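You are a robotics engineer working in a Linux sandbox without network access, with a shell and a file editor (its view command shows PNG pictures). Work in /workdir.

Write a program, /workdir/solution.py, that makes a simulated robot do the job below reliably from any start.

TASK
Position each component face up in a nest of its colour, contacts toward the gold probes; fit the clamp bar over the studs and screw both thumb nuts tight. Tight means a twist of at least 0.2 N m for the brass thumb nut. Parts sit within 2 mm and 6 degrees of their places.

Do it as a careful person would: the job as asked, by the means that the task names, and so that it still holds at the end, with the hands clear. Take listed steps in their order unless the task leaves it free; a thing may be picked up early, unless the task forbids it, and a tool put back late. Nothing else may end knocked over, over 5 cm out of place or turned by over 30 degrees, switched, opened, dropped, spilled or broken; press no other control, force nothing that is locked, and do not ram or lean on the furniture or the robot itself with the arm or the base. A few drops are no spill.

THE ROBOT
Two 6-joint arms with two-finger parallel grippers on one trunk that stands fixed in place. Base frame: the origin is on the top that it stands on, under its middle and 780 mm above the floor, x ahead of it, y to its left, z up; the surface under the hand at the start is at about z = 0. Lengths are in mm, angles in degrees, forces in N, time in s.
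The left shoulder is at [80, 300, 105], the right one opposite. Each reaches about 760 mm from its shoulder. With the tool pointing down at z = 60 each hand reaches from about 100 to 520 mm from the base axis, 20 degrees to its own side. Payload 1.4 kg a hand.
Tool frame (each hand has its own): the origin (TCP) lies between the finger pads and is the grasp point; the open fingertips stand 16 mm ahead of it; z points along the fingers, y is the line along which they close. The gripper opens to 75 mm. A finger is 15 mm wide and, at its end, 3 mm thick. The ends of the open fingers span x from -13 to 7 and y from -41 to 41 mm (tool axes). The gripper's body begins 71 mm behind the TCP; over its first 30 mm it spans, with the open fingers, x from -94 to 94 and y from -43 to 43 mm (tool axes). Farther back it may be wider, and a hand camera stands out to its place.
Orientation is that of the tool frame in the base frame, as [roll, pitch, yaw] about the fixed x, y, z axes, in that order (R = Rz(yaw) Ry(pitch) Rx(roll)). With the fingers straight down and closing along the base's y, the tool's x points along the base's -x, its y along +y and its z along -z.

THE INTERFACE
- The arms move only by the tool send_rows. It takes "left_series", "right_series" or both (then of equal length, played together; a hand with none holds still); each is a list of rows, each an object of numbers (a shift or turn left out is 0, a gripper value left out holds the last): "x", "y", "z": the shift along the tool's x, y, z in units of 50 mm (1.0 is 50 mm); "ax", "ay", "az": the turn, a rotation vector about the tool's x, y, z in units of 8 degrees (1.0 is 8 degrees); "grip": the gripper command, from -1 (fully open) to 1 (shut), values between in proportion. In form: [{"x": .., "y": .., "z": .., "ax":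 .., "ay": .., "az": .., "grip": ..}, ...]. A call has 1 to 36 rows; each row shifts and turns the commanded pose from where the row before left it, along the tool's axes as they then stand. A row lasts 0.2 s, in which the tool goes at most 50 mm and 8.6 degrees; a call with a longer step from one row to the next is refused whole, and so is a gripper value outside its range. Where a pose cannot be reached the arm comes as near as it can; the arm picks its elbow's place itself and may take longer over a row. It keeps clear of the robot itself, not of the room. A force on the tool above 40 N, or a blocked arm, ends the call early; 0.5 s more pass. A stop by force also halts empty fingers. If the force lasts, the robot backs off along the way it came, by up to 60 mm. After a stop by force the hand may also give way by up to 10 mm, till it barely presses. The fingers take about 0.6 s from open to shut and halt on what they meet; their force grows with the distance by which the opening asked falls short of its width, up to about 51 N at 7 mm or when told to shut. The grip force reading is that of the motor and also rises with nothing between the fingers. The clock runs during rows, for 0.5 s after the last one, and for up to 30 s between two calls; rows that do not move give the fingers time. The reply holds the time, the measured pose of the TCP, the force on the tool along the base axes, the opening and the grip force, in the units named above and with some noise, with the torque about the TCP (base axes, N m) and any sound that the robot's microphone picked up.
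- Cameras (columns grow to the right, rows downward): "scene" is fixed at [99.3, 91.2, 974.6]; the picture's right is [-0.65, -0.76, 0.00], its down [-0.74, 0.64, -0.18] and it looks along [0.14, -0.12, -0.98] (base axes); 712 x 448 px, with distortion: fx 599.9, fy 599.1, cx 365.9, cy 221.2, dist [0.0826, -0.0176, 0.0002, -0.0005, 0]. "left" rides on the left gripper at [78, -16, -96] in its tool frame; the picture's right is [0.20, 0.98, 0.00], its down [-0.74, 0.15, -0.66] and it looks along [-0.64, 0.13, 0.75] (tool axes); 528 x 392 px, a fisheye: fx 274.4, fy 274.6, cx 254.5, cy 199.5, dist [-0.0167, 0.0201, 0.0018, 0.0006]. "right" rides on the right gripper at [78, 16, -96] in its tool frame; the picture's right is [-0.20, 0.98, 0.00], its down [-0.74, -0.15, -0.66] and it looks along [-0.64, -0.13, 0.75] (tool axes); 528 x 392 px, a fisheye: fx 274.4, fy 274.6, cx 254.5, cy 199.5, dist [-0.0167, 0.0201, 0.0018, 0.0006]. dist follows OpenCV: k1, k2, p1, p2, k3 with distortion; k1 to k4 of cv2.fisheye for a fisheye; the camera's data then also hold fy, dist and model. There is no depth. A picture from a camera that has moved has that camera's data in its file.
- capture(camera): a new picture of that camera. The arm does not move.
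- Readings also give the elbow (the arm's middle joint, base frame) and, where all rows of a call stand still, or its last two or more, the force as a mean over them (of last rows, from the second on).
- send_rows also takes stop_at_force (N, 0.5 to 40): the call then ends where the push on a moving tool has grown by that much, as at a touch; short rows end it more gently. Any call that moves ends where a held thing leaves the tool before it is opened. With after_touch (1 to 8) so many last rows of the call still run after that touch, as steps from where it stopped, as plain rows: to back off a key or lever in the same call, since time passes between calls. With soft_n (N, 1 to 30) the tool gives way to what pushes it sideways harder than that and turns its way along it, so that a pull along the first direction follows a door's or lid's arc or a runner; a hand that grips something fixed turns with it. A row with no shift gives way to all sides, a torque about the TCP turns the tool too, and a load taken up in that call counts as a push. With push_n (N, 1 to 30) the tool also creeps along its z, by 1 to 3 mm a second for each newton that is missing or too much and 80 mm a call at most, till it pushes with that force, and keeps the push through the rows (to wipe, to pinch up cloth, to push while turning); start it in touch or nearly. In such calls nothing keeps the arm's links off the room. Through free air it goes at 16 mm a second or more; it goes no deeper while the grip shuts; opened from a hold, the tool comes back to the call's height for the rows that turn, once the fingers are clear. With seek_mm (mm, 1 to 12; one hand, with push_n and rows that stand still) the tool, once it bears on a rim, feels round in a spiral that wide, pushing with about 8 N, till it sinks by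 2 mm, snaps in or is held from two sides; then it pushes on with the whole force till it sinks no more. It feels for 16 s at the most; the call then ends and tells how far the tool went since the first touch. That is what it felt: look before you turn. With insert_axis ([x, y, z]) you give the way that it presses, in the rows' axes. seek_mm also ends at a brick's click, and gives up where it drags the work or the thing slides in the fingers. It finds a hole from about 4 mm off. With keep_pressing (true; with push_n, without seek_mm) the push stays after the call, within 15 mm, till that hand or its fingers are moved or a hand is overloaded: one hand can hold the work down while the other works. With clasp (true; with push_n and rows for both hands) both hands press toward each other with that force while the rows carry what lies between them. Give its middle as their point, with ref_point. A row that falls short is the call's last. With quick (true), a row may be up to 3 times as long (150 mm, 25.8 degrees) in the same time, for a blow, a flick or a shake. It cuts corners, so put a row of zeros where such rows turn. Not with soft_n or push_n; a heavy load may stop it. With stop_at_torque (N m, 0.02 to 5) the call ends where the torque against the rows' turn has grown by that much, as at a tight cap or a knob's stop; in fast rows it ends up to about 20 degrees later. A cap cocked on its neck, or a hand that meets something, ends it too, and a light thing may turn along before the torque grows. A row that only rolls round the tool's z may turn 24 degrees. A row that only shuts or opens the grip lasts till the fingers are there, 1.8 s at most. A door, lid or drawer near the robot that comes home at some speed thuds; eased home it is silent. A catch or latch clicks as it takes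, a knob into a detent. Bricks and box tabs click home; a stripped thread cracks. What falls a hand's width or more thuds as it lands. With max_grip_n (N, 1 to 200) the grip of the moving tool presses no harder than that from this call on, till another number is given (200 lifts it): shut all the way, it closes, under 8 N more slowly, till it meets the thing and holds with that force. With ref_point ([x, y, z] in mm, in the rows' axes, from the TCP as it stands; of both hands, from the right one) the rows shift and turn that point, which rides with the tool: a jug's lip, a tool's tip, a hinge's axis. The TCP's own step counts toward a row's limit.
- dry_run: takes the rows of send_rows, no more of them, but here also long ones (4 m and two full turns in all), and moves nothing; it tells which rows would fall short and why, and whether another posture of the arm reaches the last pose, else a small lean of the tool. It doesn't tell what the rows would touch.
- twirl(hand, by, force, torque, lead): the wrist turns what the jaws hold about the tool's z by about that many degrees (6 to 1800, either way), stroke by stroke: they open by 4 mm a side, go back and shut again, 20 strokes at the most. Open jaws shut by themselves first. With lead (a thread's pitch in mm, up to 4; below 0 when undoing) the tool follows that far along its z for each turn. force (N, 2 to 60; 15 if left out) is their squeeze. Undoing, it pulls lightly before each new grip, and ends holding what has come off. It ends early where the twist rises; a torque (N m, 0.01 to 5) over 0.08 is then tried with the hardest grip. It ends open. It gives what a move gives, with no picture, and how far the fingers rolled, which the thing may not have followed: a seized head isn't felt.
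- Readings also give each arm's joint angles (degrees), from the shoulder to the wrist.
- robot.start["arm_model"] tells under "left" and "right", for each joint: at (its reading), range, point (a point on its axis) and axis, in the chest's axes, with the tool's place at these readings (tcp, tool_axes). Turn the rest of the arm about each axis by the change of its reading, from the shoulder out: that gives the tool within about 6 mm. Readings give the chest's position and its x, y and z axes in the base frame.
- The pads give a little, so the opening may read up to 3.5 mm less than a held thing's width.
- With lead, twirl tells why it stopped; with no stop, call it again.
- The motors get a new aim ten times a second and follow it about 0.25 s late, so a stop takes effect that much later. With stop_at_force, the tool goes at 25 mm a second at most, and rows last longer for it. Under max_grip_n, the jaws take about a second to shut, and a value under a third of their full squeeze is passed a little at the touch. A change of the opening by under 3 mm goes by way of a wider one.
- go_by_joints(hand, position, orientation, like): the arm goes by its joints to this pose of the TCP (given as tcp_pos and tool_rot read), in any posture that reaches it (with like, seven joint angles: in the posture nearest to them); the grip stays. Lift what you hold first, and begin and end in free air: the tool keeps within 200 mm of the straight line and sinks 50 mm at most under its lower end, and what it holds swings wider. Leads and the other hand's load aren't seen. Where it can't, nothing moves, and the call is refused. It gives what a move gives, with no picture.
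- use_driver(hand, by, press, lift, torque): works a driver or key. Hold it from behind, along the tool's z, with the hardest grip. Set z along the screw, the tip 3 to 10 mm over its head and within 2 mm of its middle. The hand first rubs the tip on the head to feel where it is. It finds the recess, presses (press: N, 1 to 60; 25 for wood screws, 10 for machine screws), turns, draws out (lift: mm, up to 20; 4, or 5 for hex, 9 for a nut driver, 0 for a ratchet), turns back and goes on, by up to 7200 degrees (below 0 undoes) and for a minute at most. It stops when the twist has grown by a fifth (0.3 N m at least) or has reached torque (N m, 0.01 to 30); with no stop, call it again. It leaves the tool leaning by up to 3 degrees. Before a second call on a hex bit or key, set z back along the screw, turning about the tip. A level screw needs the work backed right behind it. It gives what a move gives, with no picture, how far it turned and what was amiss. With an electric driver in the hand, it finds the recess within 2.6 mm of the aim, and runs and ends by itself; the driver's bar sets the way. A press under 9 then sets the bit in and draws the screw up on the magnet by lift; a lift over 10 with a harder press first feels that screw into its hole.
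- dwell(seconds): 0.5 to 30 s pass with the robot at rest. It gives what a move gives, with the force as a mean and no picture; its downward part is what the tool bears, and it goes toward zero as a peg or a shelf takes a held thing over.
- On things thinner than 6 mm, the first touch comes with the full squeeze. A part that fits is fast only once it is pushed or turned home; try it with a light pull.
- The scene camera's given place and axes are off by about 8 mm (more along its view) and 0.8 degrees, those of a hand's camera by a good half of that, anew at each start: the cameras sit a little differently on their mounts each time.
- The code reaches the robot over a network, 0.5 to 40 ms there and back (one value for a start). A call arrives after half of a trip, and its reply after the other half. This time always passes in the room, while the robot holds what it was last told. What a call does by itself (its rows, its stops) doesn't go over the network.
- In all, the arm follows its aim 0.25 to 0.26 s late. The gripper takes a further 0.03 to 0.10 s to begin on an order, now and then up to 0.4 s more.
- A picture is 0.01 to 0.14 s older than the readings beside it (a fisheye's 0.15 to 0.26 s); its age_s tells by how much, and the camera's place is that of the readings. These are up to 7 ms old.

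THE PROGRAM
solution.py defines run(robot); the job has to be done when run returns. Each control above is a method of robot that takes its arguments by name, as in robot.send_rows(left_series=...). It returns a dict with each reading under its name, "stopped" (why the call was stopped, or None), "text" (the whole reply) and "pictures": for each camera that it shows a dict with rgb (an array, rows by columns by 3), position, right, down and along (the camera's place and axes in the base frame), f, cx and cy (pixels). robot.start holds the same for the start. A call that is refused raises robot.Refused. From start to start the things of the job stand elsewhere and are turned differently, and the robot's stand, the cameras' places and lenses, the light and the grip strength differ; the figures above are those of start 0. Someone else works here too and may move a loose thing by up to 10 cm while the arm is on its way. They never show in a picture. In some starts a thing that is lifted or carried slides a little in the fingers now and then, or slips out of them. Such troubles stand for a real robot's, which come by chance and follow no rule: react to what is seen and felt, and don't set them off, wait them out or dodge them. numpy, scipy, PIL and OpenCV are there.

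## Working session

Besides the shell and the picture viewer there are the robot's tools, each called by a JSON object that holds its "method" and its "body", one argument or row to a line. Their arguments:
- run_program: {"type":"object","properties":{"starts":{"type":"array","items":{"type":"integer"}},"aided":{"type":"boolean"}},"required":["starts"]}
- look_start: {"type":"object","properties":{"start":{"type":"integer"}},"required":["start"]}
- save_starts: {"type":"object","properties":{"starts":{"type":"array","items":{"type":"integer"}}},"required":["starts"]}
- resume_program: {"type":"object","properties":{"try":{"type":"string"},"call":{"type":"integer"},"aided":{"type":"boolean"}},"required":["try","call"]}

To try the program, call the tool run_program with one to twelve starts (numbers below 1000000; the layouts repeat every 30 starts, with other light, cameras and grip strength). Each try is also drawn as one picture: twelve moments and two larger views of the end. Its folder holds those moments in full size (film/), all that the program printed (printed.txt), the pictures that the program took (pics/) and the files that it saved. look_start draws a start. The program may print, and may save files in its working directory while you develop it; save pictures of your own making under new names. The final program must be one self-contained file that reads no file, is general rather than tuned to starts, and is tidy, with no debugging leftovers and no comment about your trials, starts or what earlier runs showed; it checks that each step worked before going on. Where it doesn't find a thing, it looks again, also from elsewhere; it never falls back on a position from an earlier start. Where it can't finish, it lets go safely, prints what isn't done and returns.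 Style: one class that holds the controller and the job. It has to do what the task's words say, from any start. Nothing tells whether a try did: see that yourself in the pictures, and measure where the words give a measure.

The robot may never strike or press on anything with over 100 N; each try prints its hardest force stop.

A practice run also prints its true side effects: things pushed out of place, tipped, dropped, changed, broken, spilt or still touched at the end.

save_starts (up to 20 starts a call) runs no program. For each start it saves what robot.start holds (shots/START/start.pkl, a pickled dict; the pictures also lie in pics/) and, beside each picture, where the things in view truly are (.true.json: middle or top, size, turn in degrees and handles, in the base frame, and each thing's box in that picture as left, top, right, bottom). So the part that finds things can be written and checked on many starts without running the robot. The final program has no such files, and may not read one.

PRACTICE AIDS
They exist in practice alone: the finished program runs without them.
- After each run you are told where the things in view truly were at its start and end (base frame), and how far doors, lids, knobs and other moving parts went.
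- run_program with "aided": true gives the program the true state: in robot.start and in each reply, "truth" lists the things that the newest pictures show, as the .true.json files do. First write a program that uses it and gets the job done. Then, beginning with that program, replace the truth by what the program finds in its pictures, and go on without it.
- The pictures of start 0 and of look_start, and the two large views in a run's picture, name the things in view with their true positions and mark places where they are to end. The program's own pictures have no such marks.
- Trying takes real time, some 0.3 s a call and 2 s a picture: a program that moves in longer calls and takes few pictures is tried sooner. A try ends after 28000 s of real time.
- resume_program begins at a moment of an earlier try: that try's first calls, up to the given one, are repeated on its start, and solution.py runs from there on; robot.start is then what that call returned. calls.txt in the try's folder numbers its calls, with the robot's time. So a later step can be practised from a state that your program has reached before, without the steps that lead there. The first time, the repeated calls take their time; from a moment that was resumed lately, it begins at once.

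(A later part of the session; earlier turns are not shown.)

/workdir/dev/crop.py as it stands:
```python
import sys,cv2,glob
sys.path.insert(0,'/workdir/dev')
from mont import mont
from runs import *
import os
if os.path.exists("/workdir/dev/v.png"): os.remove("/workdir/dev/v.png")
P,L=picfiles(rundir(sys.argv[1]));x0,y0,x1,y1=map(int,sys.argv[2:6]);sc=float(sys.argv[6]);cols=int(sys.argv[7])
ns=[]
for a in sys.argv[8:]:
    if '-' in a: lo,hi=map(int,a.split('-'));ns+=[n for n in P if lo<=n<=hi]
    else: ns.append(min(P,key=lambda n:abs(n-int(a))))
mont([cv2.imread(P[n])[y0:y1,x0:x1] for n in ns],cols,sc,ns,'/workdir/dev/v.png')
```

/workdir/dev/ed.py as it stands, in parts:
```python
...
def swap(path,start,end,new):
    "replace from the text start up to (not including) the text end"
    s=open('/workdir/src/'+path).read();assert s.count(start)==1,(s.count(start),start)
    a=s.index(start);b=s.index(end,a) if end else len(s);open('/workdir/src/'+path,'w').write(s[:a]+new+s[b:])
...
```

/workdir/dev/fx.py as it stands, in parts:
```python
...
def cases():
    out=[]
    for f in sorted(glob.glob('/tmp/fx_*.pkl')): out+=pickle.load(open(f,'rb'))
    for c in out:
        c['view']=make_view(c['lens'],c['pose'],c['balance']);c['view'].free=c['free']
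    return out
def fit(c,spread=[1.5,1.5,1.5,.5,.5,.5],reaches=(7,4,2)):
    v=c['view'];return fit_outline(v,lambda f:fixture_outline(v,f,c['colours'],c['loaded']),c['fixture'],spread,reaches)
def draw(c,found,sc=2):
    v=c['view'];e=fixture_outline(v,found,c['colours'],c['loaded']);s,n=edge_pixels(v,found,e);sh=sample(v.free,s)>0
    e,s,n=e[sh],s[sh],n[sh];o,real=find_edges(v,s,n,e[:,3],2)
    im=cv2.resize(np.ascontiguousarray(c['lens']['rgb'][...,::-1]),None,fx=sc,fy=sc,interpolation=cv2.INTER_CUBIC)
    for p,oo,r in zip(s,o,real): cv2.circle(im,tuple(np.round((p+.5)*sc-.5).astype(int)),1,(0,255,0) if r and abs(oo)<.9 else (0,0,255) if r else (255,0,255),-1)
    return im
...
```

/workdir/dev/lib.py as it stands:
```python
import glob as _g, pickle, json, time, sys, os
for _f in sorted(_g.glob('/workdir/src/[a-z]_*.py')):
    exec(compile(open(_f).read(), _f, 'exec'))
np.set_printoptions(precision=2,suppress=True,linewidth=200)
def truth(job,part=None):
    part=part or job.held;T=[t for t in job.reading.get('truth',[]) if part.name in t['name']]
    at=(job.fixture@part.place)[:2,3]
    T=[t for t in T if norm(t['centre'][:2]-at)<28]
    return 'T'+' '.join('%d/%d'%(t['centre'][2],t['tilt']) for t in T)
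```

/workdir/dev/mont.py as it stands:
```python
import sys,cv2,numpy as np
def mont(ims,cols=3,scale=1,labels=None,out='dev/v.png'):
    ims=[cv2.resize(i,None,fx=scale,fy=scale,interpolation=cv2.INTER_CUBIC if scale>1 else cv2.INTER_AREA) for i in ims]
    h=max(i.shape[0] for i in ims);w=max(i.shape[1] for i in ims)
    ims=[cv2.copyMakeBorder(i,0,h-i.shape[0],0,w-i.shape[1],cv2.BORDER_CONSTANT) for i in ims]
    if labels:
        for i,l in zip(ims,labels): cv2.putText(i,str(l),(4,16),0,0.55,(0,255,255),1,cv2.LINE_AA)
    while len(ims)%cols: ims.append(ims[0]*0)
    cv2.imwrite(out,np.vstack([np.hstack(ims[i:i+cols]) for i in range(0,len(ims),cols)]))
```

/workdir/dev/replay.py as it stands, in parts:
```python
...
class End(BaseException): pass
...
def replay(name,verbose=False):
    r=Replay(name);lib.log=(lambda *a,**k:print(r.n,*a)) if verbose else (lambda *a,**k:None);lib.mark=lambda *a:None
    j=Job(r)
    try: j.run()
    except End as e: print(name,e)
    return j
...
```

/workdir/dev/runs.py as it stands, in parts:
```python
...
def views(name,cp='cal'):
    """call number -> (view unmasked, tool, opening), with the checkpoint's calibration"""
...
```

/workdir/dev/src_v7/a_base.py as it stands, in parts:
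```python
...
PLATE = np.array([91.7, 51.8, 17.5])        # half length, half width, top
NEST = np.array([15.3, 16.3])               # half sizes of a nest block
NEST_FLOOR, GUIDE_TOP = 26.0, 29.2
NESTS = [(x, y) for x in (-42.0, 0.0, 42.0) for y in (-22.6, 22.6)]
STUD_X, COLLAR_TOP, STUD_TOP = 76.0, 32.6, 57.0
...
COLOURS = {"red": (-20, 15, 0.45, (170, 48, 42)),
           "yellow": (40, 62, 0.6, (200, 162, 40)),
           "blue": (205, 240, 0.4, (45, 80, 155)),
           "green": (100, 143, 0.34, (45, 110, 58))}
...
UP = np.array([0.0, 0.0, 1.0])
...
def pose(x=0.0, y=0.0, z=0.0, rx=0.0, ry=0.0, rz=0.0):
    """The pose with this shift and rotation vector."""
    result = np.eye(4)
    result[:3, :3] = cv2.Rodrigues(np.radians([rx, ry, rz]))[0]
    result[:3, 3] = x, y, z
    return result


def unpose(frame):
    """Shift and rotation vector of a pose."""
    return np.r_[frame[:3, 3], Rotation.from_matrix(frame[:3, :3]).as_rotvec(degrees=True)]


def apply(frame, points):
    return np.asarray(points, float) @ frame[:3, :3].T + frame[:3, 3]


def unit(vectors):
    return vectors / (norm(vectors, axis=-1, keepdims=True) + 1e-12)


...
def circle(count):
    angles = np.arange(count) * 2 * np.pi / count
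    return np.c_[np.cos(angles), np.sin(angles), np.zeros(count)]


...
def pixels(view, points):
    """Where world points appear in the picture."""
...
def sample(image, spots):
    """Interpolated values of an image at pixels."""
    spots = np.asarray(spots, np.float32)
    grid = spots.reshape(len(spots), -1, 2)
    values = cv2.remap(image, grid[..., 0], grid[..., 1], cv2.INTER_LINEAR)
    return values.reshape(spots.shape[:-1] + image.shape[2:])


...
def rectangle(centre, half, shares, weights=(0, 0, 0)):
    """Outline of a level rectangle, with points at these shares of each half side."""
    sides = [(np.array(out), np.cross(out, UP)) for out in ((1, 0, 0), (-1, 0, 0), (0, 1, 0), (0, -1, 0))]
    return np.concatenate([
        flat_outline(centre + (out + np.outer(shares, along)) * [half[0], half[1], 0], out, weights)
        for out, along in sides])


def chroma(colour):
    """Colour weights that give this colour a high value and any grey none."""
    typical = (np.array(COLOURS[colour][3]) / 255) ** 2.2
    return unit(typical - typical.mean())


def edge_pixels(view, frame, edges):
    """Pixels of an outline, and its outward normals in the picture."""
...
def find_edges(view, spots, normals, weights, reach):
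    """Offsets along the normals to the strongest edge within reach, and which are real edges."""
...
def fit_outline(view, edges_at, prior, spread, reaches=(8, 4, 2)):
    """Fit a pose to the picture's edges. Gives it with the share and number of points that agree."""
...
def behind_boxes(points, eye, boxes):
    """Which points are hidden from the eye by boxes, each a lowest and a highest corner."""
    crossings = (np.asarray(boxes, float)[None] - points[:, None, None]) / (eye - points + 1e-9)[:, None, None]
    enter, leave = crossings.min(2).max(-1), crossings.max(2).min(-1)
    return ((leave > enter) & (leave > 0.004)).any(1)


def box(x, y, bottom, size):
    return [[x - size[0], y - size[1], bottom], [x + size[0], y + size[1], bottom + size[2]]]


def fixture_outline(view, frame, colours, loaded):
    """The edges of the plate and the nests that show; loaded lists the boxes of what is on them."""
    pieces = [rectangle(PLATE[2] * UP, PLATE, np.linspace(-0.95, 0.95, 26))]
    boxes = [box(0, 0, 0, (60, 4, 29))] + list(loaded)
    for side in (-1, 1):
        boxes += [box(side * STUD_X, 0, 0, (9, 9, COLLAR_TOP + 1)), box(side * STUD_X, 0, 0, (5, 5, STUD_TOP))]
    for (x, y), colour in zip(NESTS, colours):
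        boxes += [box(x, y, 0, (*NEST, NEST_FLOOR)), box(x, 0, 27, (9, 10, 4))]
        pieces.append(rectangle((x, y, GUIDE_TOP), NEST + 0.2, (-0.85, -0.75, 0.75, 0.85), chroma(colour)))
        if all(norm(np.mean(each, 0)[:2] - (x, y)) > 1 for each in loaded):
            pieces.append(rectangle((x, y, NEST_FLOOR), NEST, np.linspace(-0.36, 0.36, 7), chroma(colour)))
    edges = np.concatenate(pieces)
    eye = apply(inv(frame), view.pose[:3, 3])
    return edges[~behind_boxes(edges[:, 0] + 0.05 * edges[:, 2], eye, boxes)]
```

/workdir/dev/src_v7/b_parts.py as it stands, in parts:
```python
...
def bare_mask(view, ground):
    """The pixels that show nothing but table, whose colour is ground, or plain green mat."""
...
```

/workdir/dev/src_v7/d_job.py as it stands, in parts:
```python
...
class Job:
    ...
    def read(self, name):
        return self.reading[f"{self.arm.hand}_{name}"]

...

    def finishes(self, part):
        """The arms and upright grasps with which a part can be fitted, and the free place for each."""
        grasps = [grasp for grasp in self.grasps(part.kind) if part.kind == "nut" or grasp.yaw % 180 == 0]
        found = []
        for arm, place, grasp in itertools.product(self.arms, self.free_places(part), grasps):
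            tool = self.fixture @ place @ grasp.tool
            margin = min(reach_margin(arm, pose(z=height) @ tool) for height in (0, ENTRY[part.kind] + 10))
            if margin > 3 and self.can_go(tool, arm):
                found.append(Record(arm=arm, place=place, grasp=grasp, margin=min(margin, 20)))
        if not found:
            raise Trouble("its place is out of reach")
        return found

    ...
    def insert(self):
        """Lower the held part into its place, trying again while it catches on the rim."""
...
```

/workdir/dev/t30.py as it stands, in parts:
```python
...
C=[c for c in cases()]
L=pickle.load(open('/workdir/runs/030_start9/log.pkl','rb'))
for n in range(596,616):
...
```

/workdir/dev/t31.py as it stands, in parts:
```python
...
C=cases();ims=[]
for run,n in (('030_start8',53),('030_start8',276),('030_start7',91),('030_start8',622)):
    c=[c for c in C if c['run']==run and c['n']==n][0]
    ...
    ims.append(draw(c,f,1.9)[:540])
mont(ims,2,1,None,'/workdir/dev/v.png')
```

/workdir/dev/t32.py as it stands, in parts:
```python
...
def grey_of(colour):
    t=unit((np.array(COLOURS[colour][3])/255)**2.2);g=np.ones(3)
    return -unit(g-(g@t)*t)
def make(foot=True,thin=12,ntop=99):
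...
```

```bash
cd /workdir/dev && cat > t33.py <<'EOF'
from t32 import *
C=cases();ims=[];fx.fixture_outline=make(True,0)
for run,n in (('030_start8',53),('030_start8',276),('030_start7',91),('030_start9',60)):
    c=min([c for c in C if c['run']==run],key=lambda c:abs(c['n']-n))
    f,s,k=fit(c,[8,8,3,1,1,4],(14,8,4,2));print(run,n,unpose(inv(c['fixture'])@f),s,k)
    ims.append(draw(c,f,1.9)[:480])
mont(ims,2,1,None,'/workdir/dev/v.png')
# offsets of foot edges given the fit without them
rows=[]
for c in C[::2]:
    fx.fixture_outline=make(False,99);f,s,k=fit(c)
    if s<0.95 or k<80: continue
    v=c['view'];e=make(True,0)(v,f,c['colours'],c['loaded']);eye=apply(inv(f),v.pose[:3,3])
    fac=((eye-e[:,0])*e[:,2]).sum(1)/(eye[2]-e[:,0,2]);sp,n=edge_pixels(v,f,e);o,real=find_edges(v,sp,n,e[:,3],3);sh=sample(v.free,sp)>0
    for ee,oo,r,ff in zip(e[sh],o[sh],real[sh],fac[sh]):
        kind='plate' if not ee[3].any() else ('foot ' if ee[0,2]<20 else 'top%d '%ee[0,2])+[k for k in NEST_COLOURS if np.allclose(ee[3],grey_of(k)) or np.allclose(ee[3],chroma(k))][0]
        rows.append((kind,int(np.digitize(ff,[0.02,.15,.35,.7])),oo if r else np.nan))
import collections
G=collections.defaultdict(list)
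for k,b,o in rows:G[k,b].append(o)
for k in sorted(G): a=np.array(G[k]);print(k,len(a),round(np.isnan(a).mean(),2),np.nanpercentile(a,[10,50,90]))
EOF
python3 t33.py
```

```text
030_start8 53 [-1.33 -1.68  1.59 -0.18  0.51  0.28] 0.8055555555555556 203
030_start8 276 [ 0.3  -0.39  0.55 -0.23  0.41 -0.1 ] 0.79375 127
030_start7 91 [ 0.8   2.19 -0.21 -0.41 -0.28 -0.18] 0.8579545454545454 151
030_start9 60 [ 0.4  -2.09  0.43 -0.14  0.18  0.29] 0.9875518672199171 238
('foot blue', 1) 1074 0.03 [-0.79 -0.1   0.78]
('foot blue', 2) 574 0.07 [-0.48 -0.2   0.15]
('foot blue', 3) 872 0.03 [-0.82 -0.36  0.03]
('foot blue', 4) 51 0.27 [-0.72 -0.41  1.88]
('foot red', 1) 899 0.02 [-0.74 -0.14  0.58]
('foot red', 2) 441 0.02 [-0.58 -0.23  0.15]
('foot red', 3) 1105 0.02 [-0.67 -0.25  0.1 ]
('foot red', 4) 99 0.09 [-0.77 -0.47  0.27]
('foot yellow', 1) 1102 0.03 [-0.36  0.63  2.07]
('foot yellow', 2) 510 0.08 [-0.39 -0.03  0.5 ]
('foot yellow', 3) 897 0.08 [-0.54 -0.1   0.3 ]
('foot yellow', 4) 45 0.0 [-0.42 -0.28 -0.1 ]
('plate', 0) 7519 0.0 [-0.24 -0.01  0.25]
('plate', 1) 897 0.0 [-0.8  -0.02  0.97]
('plate', 2) 546 0.0 [-0.52 -0.01  0.54]
('plate', 3) 702 0.0 [-0.79 -0.1   0.48]
('top26 blue', 0) 1026 0.0 [-0.24  0.04  0.52]
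('top26 red', 0) 1112 0.0 [-0.23  0.    0.44]
('top26 yellow', 0) 830 0.0 [-0.2   0.01  0.37]
('top29 blue', 0) 1747 0.0 [-0.34  0.    0.46]
('top29 red', 0) 1776 0.0 [-0.36  0.04  0.52]
('top29 yellow', 0) 1717 0.0 [-0.37 -0.06  0.25]
```

View /workdir/dev/v.png

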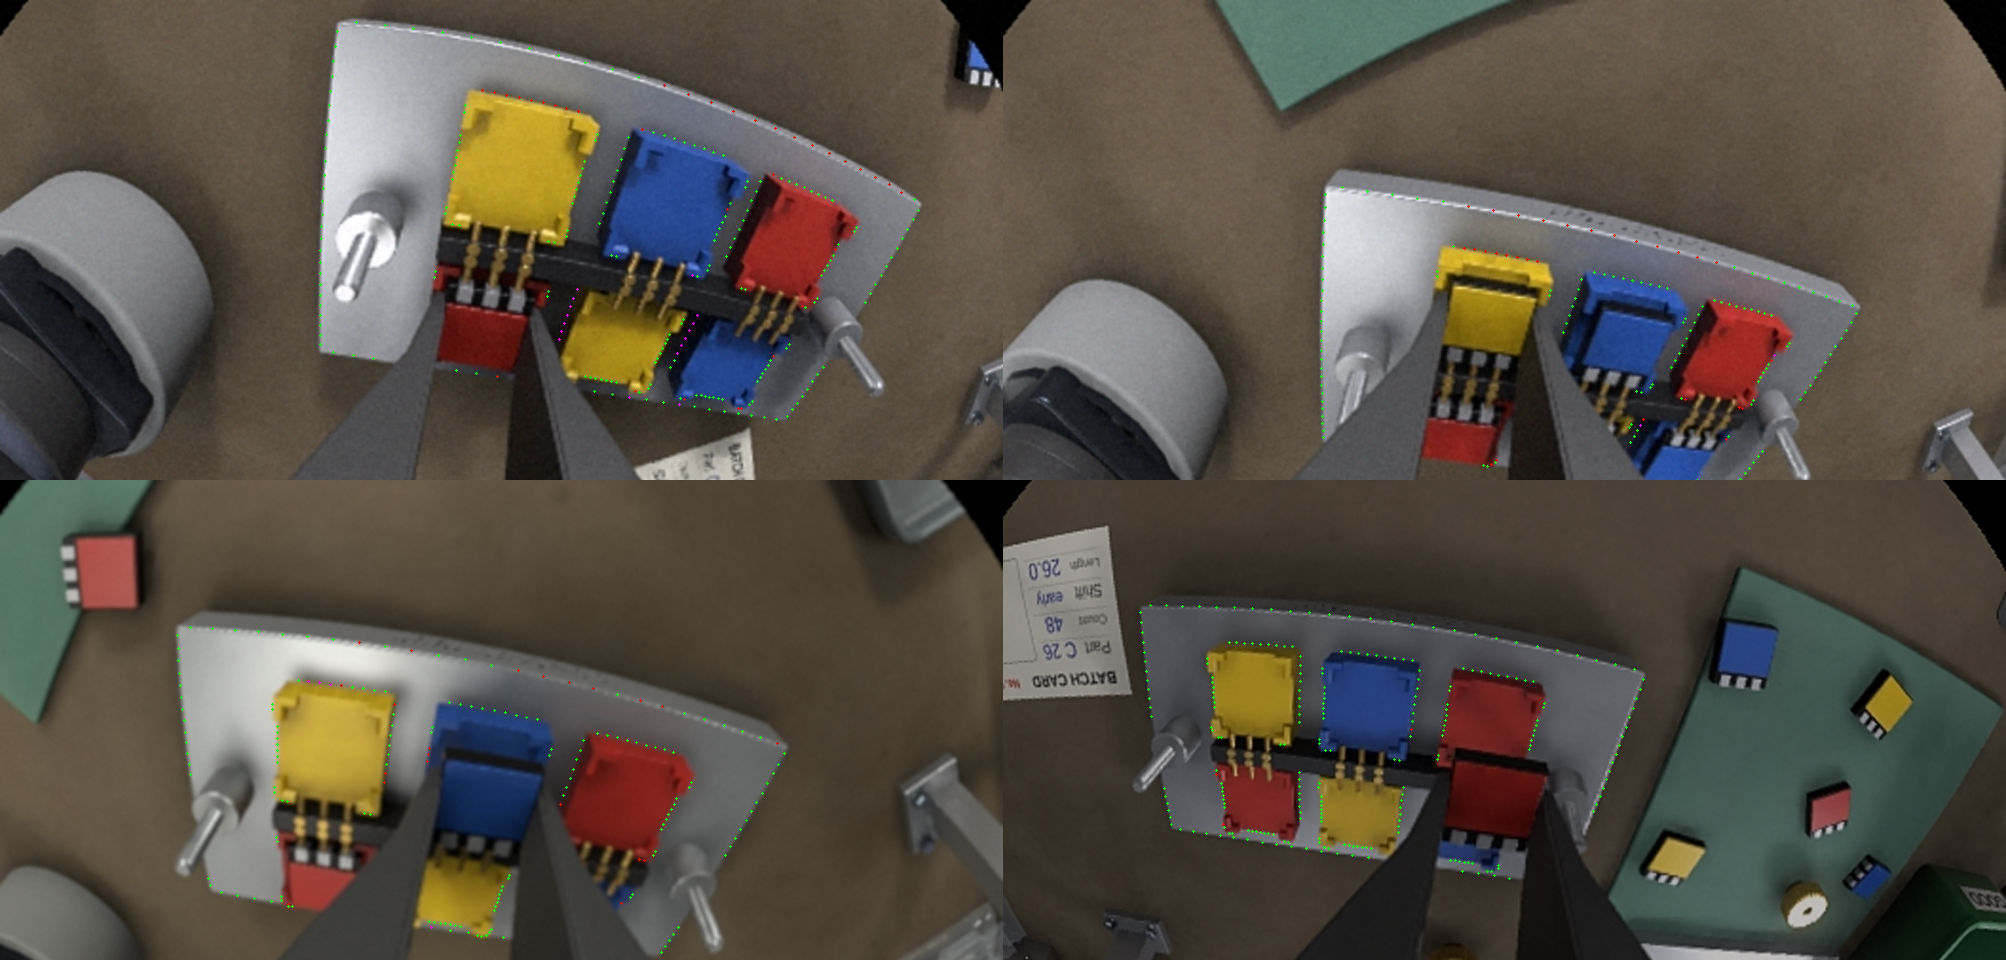

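```bash
cd /workdir/dev && python3 - <<'EOF'
s=open('t32.py').read()
s=s.replace("return -unit(g-(g@t)*t)","return -np.eye(3)[np.argmin(COLOURS[colour][3])]")
open('t32.py','w').write(s)
EOF
python3 t33.py | head -16
```

```text
030_start8 53 [-1.33 -1.7   1.59 -0.17  0.5   0.28] 0.8134920634920635 205
030_start8 276 [ 0.3  -0.56  0.56 -0.23  0.41 -0.08] 0.78125 125
030_start7 91 [ 0.8   2.16 -0.2  -0.39 -0.28 -0.17] 0.8522727272727273 150
030_start9 60 [ 0.41 -2.09  0.42 -0.14  0.19  0.28] 0.979253112033195 236
('foot blue', 1) 1074 0.07 [-0.77 -0.05  0.93]
('foot blue', 2) 574 0.08 [-0.44 -0.17  0.2 ]
('foot blue', 3) 872 0.04 [-0.77 -0.35  0.03]
('foot blue', 4) 51 0.27 [-0.71 -0.39  1.39]
('foot red', 1) 2001 0.04 [-0.6   0.25  1.76]
('foot red', 2) 951 0.05 [-0.49 -0.11  0.39]
('foot red', 3) 2002 0.05 [-0.6  -0.17  0.22]
('foot red', 4) 144 0.08 [-0.7  -0.36  0.08]
('plate', 0) 7519 0.0 [-0.24 -0.01  0.25]
('plate', 1) 897 0.0 [-0.8  -0.02  0.97]
('plate', 2) 546 0.0 [-0.52 -0.01  0.54]
('plate', 3) 702 0.0 [-0.79 -0.1   0.48]
```

```bash
cd /workdir/dev && cat > e.py <<'EOF'
from ed import *
swap(A,"def fixture_outline(",None,'''def fixture_outline(view, frame, colours, loaded):
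    """The edges of the plate and the nests that show; loaded lists the boxes of what is on them.

    The top of a wall that faces the camera is easily taken for its foot, so it counts less or not at all.
    """
    def facing(edges):
        return ((eye - edges[:, 0]) * edges[:, 2]).sum(1) > 2.5

    eye = apply(inv(frame), view.pose[:3, 3])
    plate = rectangle(PLATE[2] * UP, PLATE, np.linspace(-0.95, 0.95, 26))
    pieces = [plate[~facing(plate)], plate[facing(plate)][::3]]
    boxes = [box(0, 0, 0, (60, 4, 29))] + list(loaded)
    for side in (-1, 1):
        boxes += [box(side * STUD_X, 0, 0, (9, 9, COLLAR_TOP + 1)), box(side * STUD_X, 0, 0, (5, 5, STUD_TOP))]
    for (x, y), colour in zip(NESTS, colours):
        boxes += [box(x, y, 0, (*NEST, NEST_FLOOR)), box(x, 0, 27, (9, 10, 4))]
        tops = [rectangle((x, y, GUIDE_TOP), NEST + 0.2, (-0.85, -0.75, 0.75, 0.85), chroma(colour))]
        if all(norm(np.mean(each, 0)[:2] - (x, y)) > 1 for each in loaded):
            tops.append(rectangle((x, y, NEST_FLOOR), NEST, np.linspace(-0.36, 0.36, 7), chroma(colour)))
        lacking = np.eye(3)[np.argmin(COLOURS[colour][3])]
        foot = rectangle((x, y, PLATE[2]), NEST, np.linspace(-0.8, 0.8, 7), -lacking)
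        pieces += [top[~facing(top)] for top in tops] + [foot[facing(foot)]]
    edges = np.concatenate(pieces)
    return edges[~behind_boxes(edges[:, 0] + 0.05 * edges[:, 2], eye, boxes)]
''')
EOF
python3 e.py && cat > t34.py <<'EOF'
from fx import *
import fx,lib
old={};exec(open('src_v7/a_base.py').read(),old)
C=cases()[::3]
def seen(c,prior,narrow,wide,gate):
    v=c['view'];f=lambda sp,re:fit_outline(v,lambda f:fx.fixture_outline(v,f,c['colours'],c['loaded']),prior,sp,re)
    a=f(*narrow)
    if a[1]<gate:
        b=f(*wide)
        if b[1]>a[1]+.05:a=b
    return a
N=([1.5,1.5,1.5,.5,.5,.5],(7,4,2));N2=([2.5,2.5,2,.5,.5,.5],(10,5,3,2));W=([8,8,3,1,1,4],(14,8,4,2))
for name,fo,n,g in [('old',old['fixture_outline'],N,.8),('new',lib.fixture_outline,N,.8),('new',lib.fixture_outline,N,.9),('new2',lib.fixture_outline,N2,.85)][int(sys.argv[1])::2]:
    fx.fixture_outline=fo;rng=np.random.default_rng(0);E=[];S=[]
    for c in C:
        tcp=apply(c['pose'],[0,0,140]);ref=seen(c,c['fixture'],n,W,g)[0]
        for k in range(3):
            f,s,_=seen(c,pose(*rng.normal(size=3)*[2,2,1.5])@ref,n,W,g);d=(apply(f@inv(ref),tcp)-tcp)@c['pose'][:3,:3];E.append(norm(d[:2]));S.append(s)
    E=np.array(E);print(name,g,np.percentile(E,[50,90,97,99,100]),(E>1).mean().round(3),np.percentile(S,[0,1,5,50]))
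EOF
python3 t34.py 0 & python3 t34.py 1; wait
```

```text
new 0.8 [0.03 0.14 0.24 0.53 4.48] 0.009 [0.65 0.74 0.82 0.94]
new2 0.85 [0.02 0.14 0.24 0.3  4.74] 0.008 [0.63 0.74 0.82 0.94]
```

```bash
cd /workdir/dev && free -g | head -2; python3 t34.py 0
```

```text
               total        used        free      shared  buff/cache   available
Mem:               3           0           3           0           0           3
old 0.8 [0.03 0.19 2.25 3.06 4.67] 0.041 [0.53 0.63 0.79 0.97]
new 0.9 [0.03 0.14 0.24 0.34 4.48] 0.008 [0.65 0.74 0.82 0.94]
```

```bash
cd /workdir && grep -hE "spot|blocked|TROUBLE|dry" runs/030_start8/out.txt | cut -c1-170 | head -70; echo;  grep -hE "spot|blocked|TROUBLE|dry" runs/030_start9/out.txt | cut -c1-170 | head -30
```

```text
[170 194]   spot [ 290.  -20.    0.   -0.   -0. -150.]
[172 200]   blocked 0.0
[223 257]    dry 0 mm and 0.0 degrees; no clear posture reaches the last pose from here; it does with the tool turned by [0.0, 15.0, -1.0] degrees about the base axes)
[234 268] TROUBLE seating a yellow component there is no room to put it down
[238 280]   spot [270. -20.   0.   0.   0.  60.]
[241 290]   blocked 0.0
[302 350] TROUBLE seating a red component there is no room to put it down
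[306 361]   spot [170. 120.   0.   0.   0. 180.]
[309 367]   blocked 0.0
[438 522]    dry 0 mm and 0.0 degrees; no clear posture reaches the last pose from here; it does with the tool turned by [13.0, 7.0, -1.0] degrees about the base axes)
[456 539]   spot [170. 100.   0.   0.   0. 180.]
[458 541]   blocked 0.0
[471 552]    dry 0 mm and 0.0 degrees; no clear posture reaches the last pose from here; it does with the tool turned by [13.0, 7.0, -1.0] degrees about the base axes)

[42 48]   spot [ 130. -100.    0.   -0.   -0.  -90.]
[44 55]   blocked 0.15478260869565216
[45 55]    dry m and 0.0 degrees; no clear posture reaches the last pose from here; it does with the tool turned by [-10.0, -11.0, -1.0] degrees about the base axes)
[45 55] TROUBLE seating a red component there is no room to put it down
[50 66]   spot [130. -60.   0.   0.   0. -60.]
[53 74]   blocked 0.09913043478260869
[54 74]   spot [130. -80.   0.   0.   0. 120.]
[56 81]   blocked 0.0017391304347826088
[234 274]   spot [330. -60.   0.  -0.  -0. -90.]
[236 283]   blocked 0.07652173913043478
[237 283]   spot [330. -80.   0.  -0.  -0. -90.]
[239 284]   blocked 0.08
[240 284]   spot [ 330. -100.    0.   -0.   -0.  -90.]
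[242 285]   blocked 0.08
[243 285]   spot [ 350. -100.    0.    0.    0.  -60.]
[245 287]   blocked 0.0
```

```bash
cd /workdir/dev && cat > t35.py <<'EOF'
import sys,glob
sys.path.insert(0,'/workdir/dev')
import lib
for f in sorted(glob.glob('/workdir/dev/src_v7/[a-z]_*.py')): exec(compile(open(f).read(),f,'exec'),vars(lib))
from replay import *
orig=lib.Job.put_down
out=[]
for name,stop in (('030_start8',310),('030_start9',246)):
    def hook(self,part,finishes=()):
        out.append(pickle.loads(pickle.dumps(dict(run=name,n=self.robot.n,job={k:v for k,v in vars(self).items() if k!='robot'},part=part,finishes=finishes))))
        r=orig(self,part,finishes)
        if self.robot.n>stop: raise End('stop')
        return r
    lib.Job.put_down=hook;replay(name)
pickle.dump(out,open('/tmp/pd.pkl','wb'));print([(o['run'],o['n']) for o in out])
from mont import mont
ims=[]
for o in out:
    j=o['job'];s=j['scene'];b=bare_mask(s,j['ground']);im=(s.rgb[...,::-1].clip(0,1)*255).astype(np.uint8).copy();im[b==0]=im[b==0]//2+np.uint8([60,0,90])
    for x in range(100,401,100):
        for y in range(-200,501,100): cv2.circle(im,tuple(pixels(s,[x,y,0]).round().astype(int)),2,(0,255,255) if y else (0,0,255),-1)
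    print(o['n'],[(f.arm.hand,f.grasp.yaw,round(f.margin)) for f in o['finishes']],j['arm'].hand)
    if o['finishes']: ims.append(im)
mont([ims[1],ims[3]],2,1.3,None,'/workdir/dev/v.png')
EOF
python3 t35.py; cp v.png v1.png; python3 crop.py 030_start9 0 0 528 392 1 3 44 53 236
```

```text
seating a yellow component: there is no room to put it down
seating a red component: there is no room to put it down
030_start8 stop
seating a red component: there is no room to put it down
030_start9 stop
[('030_start8', 167), ('030_start8', 233), ('030_start8', 237), ('030_start8', 301), ('030_start8', 305), ('030_start9', 40), ('030_start9', 49), ('030_start9', 232)]
167 [('left', 0, 20), ('left', 180, 20), ('right', 180, 20), ('right', 0, 20)] left
233 [('left', 180, 20), ('right', 0, 20)] left
237 [] left
301 [('left', 180, 20), ('right', 0, 20)] left
305 [] left
40 [('left', 0, 13), ('left', 180, 11), ('left', 0, 14), ('left', 180, 20), ('right', 0, 20), ('right', 0, 9), ('right', 180, 20)] left
49 [] left
232 [('left', 0, 16), ('left', 180, 20), ('left', 0, 20), ('left', 180, 7), ('right', 180, 20), ('right', 0, 20)] left
```

View /workdir/dev/v1.png

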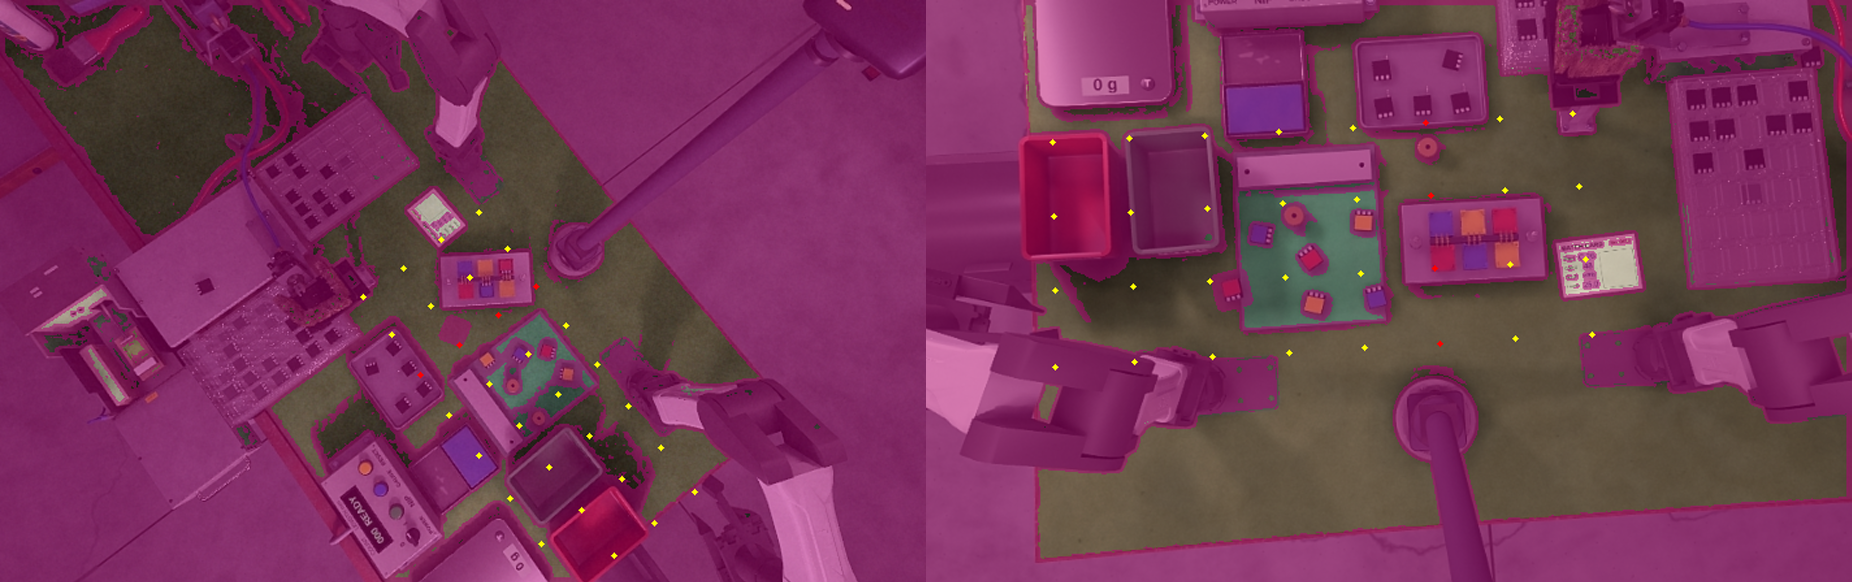

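View /workdir/dev/v.png

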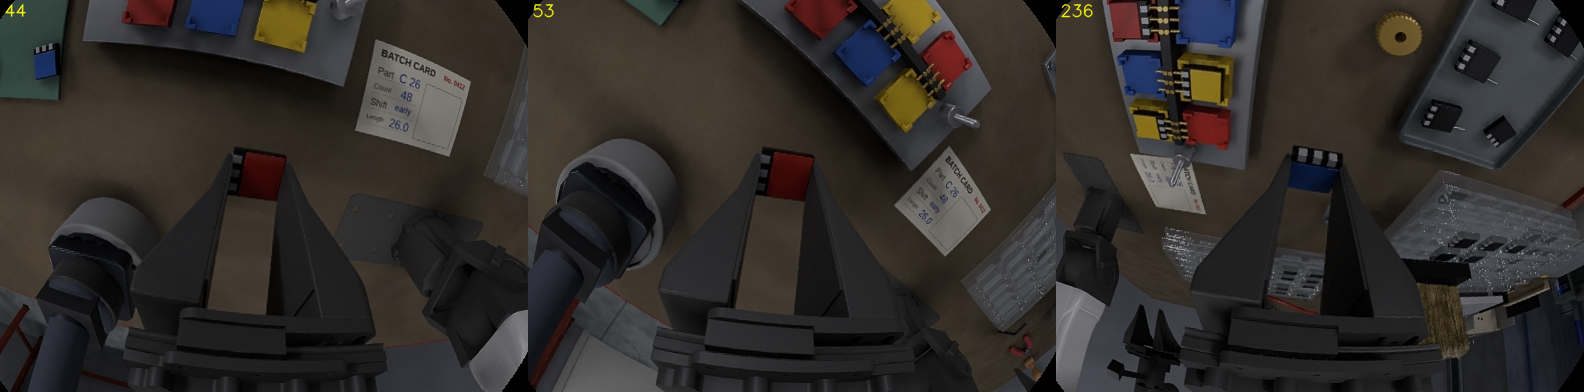

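```bash
cd /workdir/dev && cat > t36.py <<'EOF'
from lib import *
from runs import *
from mont import mont
j,V=views('030_start9');ims=[]
print(j.ground,norm(j.ground))
for n in (44,53,236):
    v=V[n].view;b=bare_mask(v,j.ground);im=(v.rgb[...,::-1].clip(0,1)**.7*255).astype(np.uint8).copy();im[b==0]=im[b==0]//2+np.uint8([60,0,90]);ims.append(im)
    sm=cv2.GaussianBlur(v.rgb,(0,0),1.2)+.02
    for p in ((130,250),(120,200),(250,245),(150,180)): print(n,p,sm[p],round(float(norm(unit(sm[p])-unit(j.ground))),3),round(float(norm(sm[p])/norm(j.ground)),2))
mont(ims,3,1,None,'/workdir/dev/v.png')
EOF
python3 t36.py
```

```text
[0.37 0.33 0.26] 0.5652871
44 (130, 250) [0.21 0.18 0.14] 0.027 0.56
44 (120, 200) [0.25 0.21 0.17] 0.021 0.65
44 (250, 245) [0.27 0.23 0.19] 0.018 0.71
44 (150, 180) [0.26 0.23 0.18] 0.016 0.69
53 (130, 250) [0.24 0.21 0.16] 0.023 0.63
53 (120, 200) [0.29 0.25 0.2 ] 0.014 0.77
53 (250, 245) [0.26 0.23 0.18] 0.024 0.69
53 (150, 180) [0.29 0.25 0.2 ] 0.015 0.75
236 (130, 250) [0.25 0.21 0.17] 0.016 0.65
236 (120, 200) [0.13 0.11 0.09] 0.028 0.34
236 (250, 245) [0.24 0.22 0.19] 0.05 0.66
236 (150, 180) [0.31 0.31 0.32] 0.14 0.96
```

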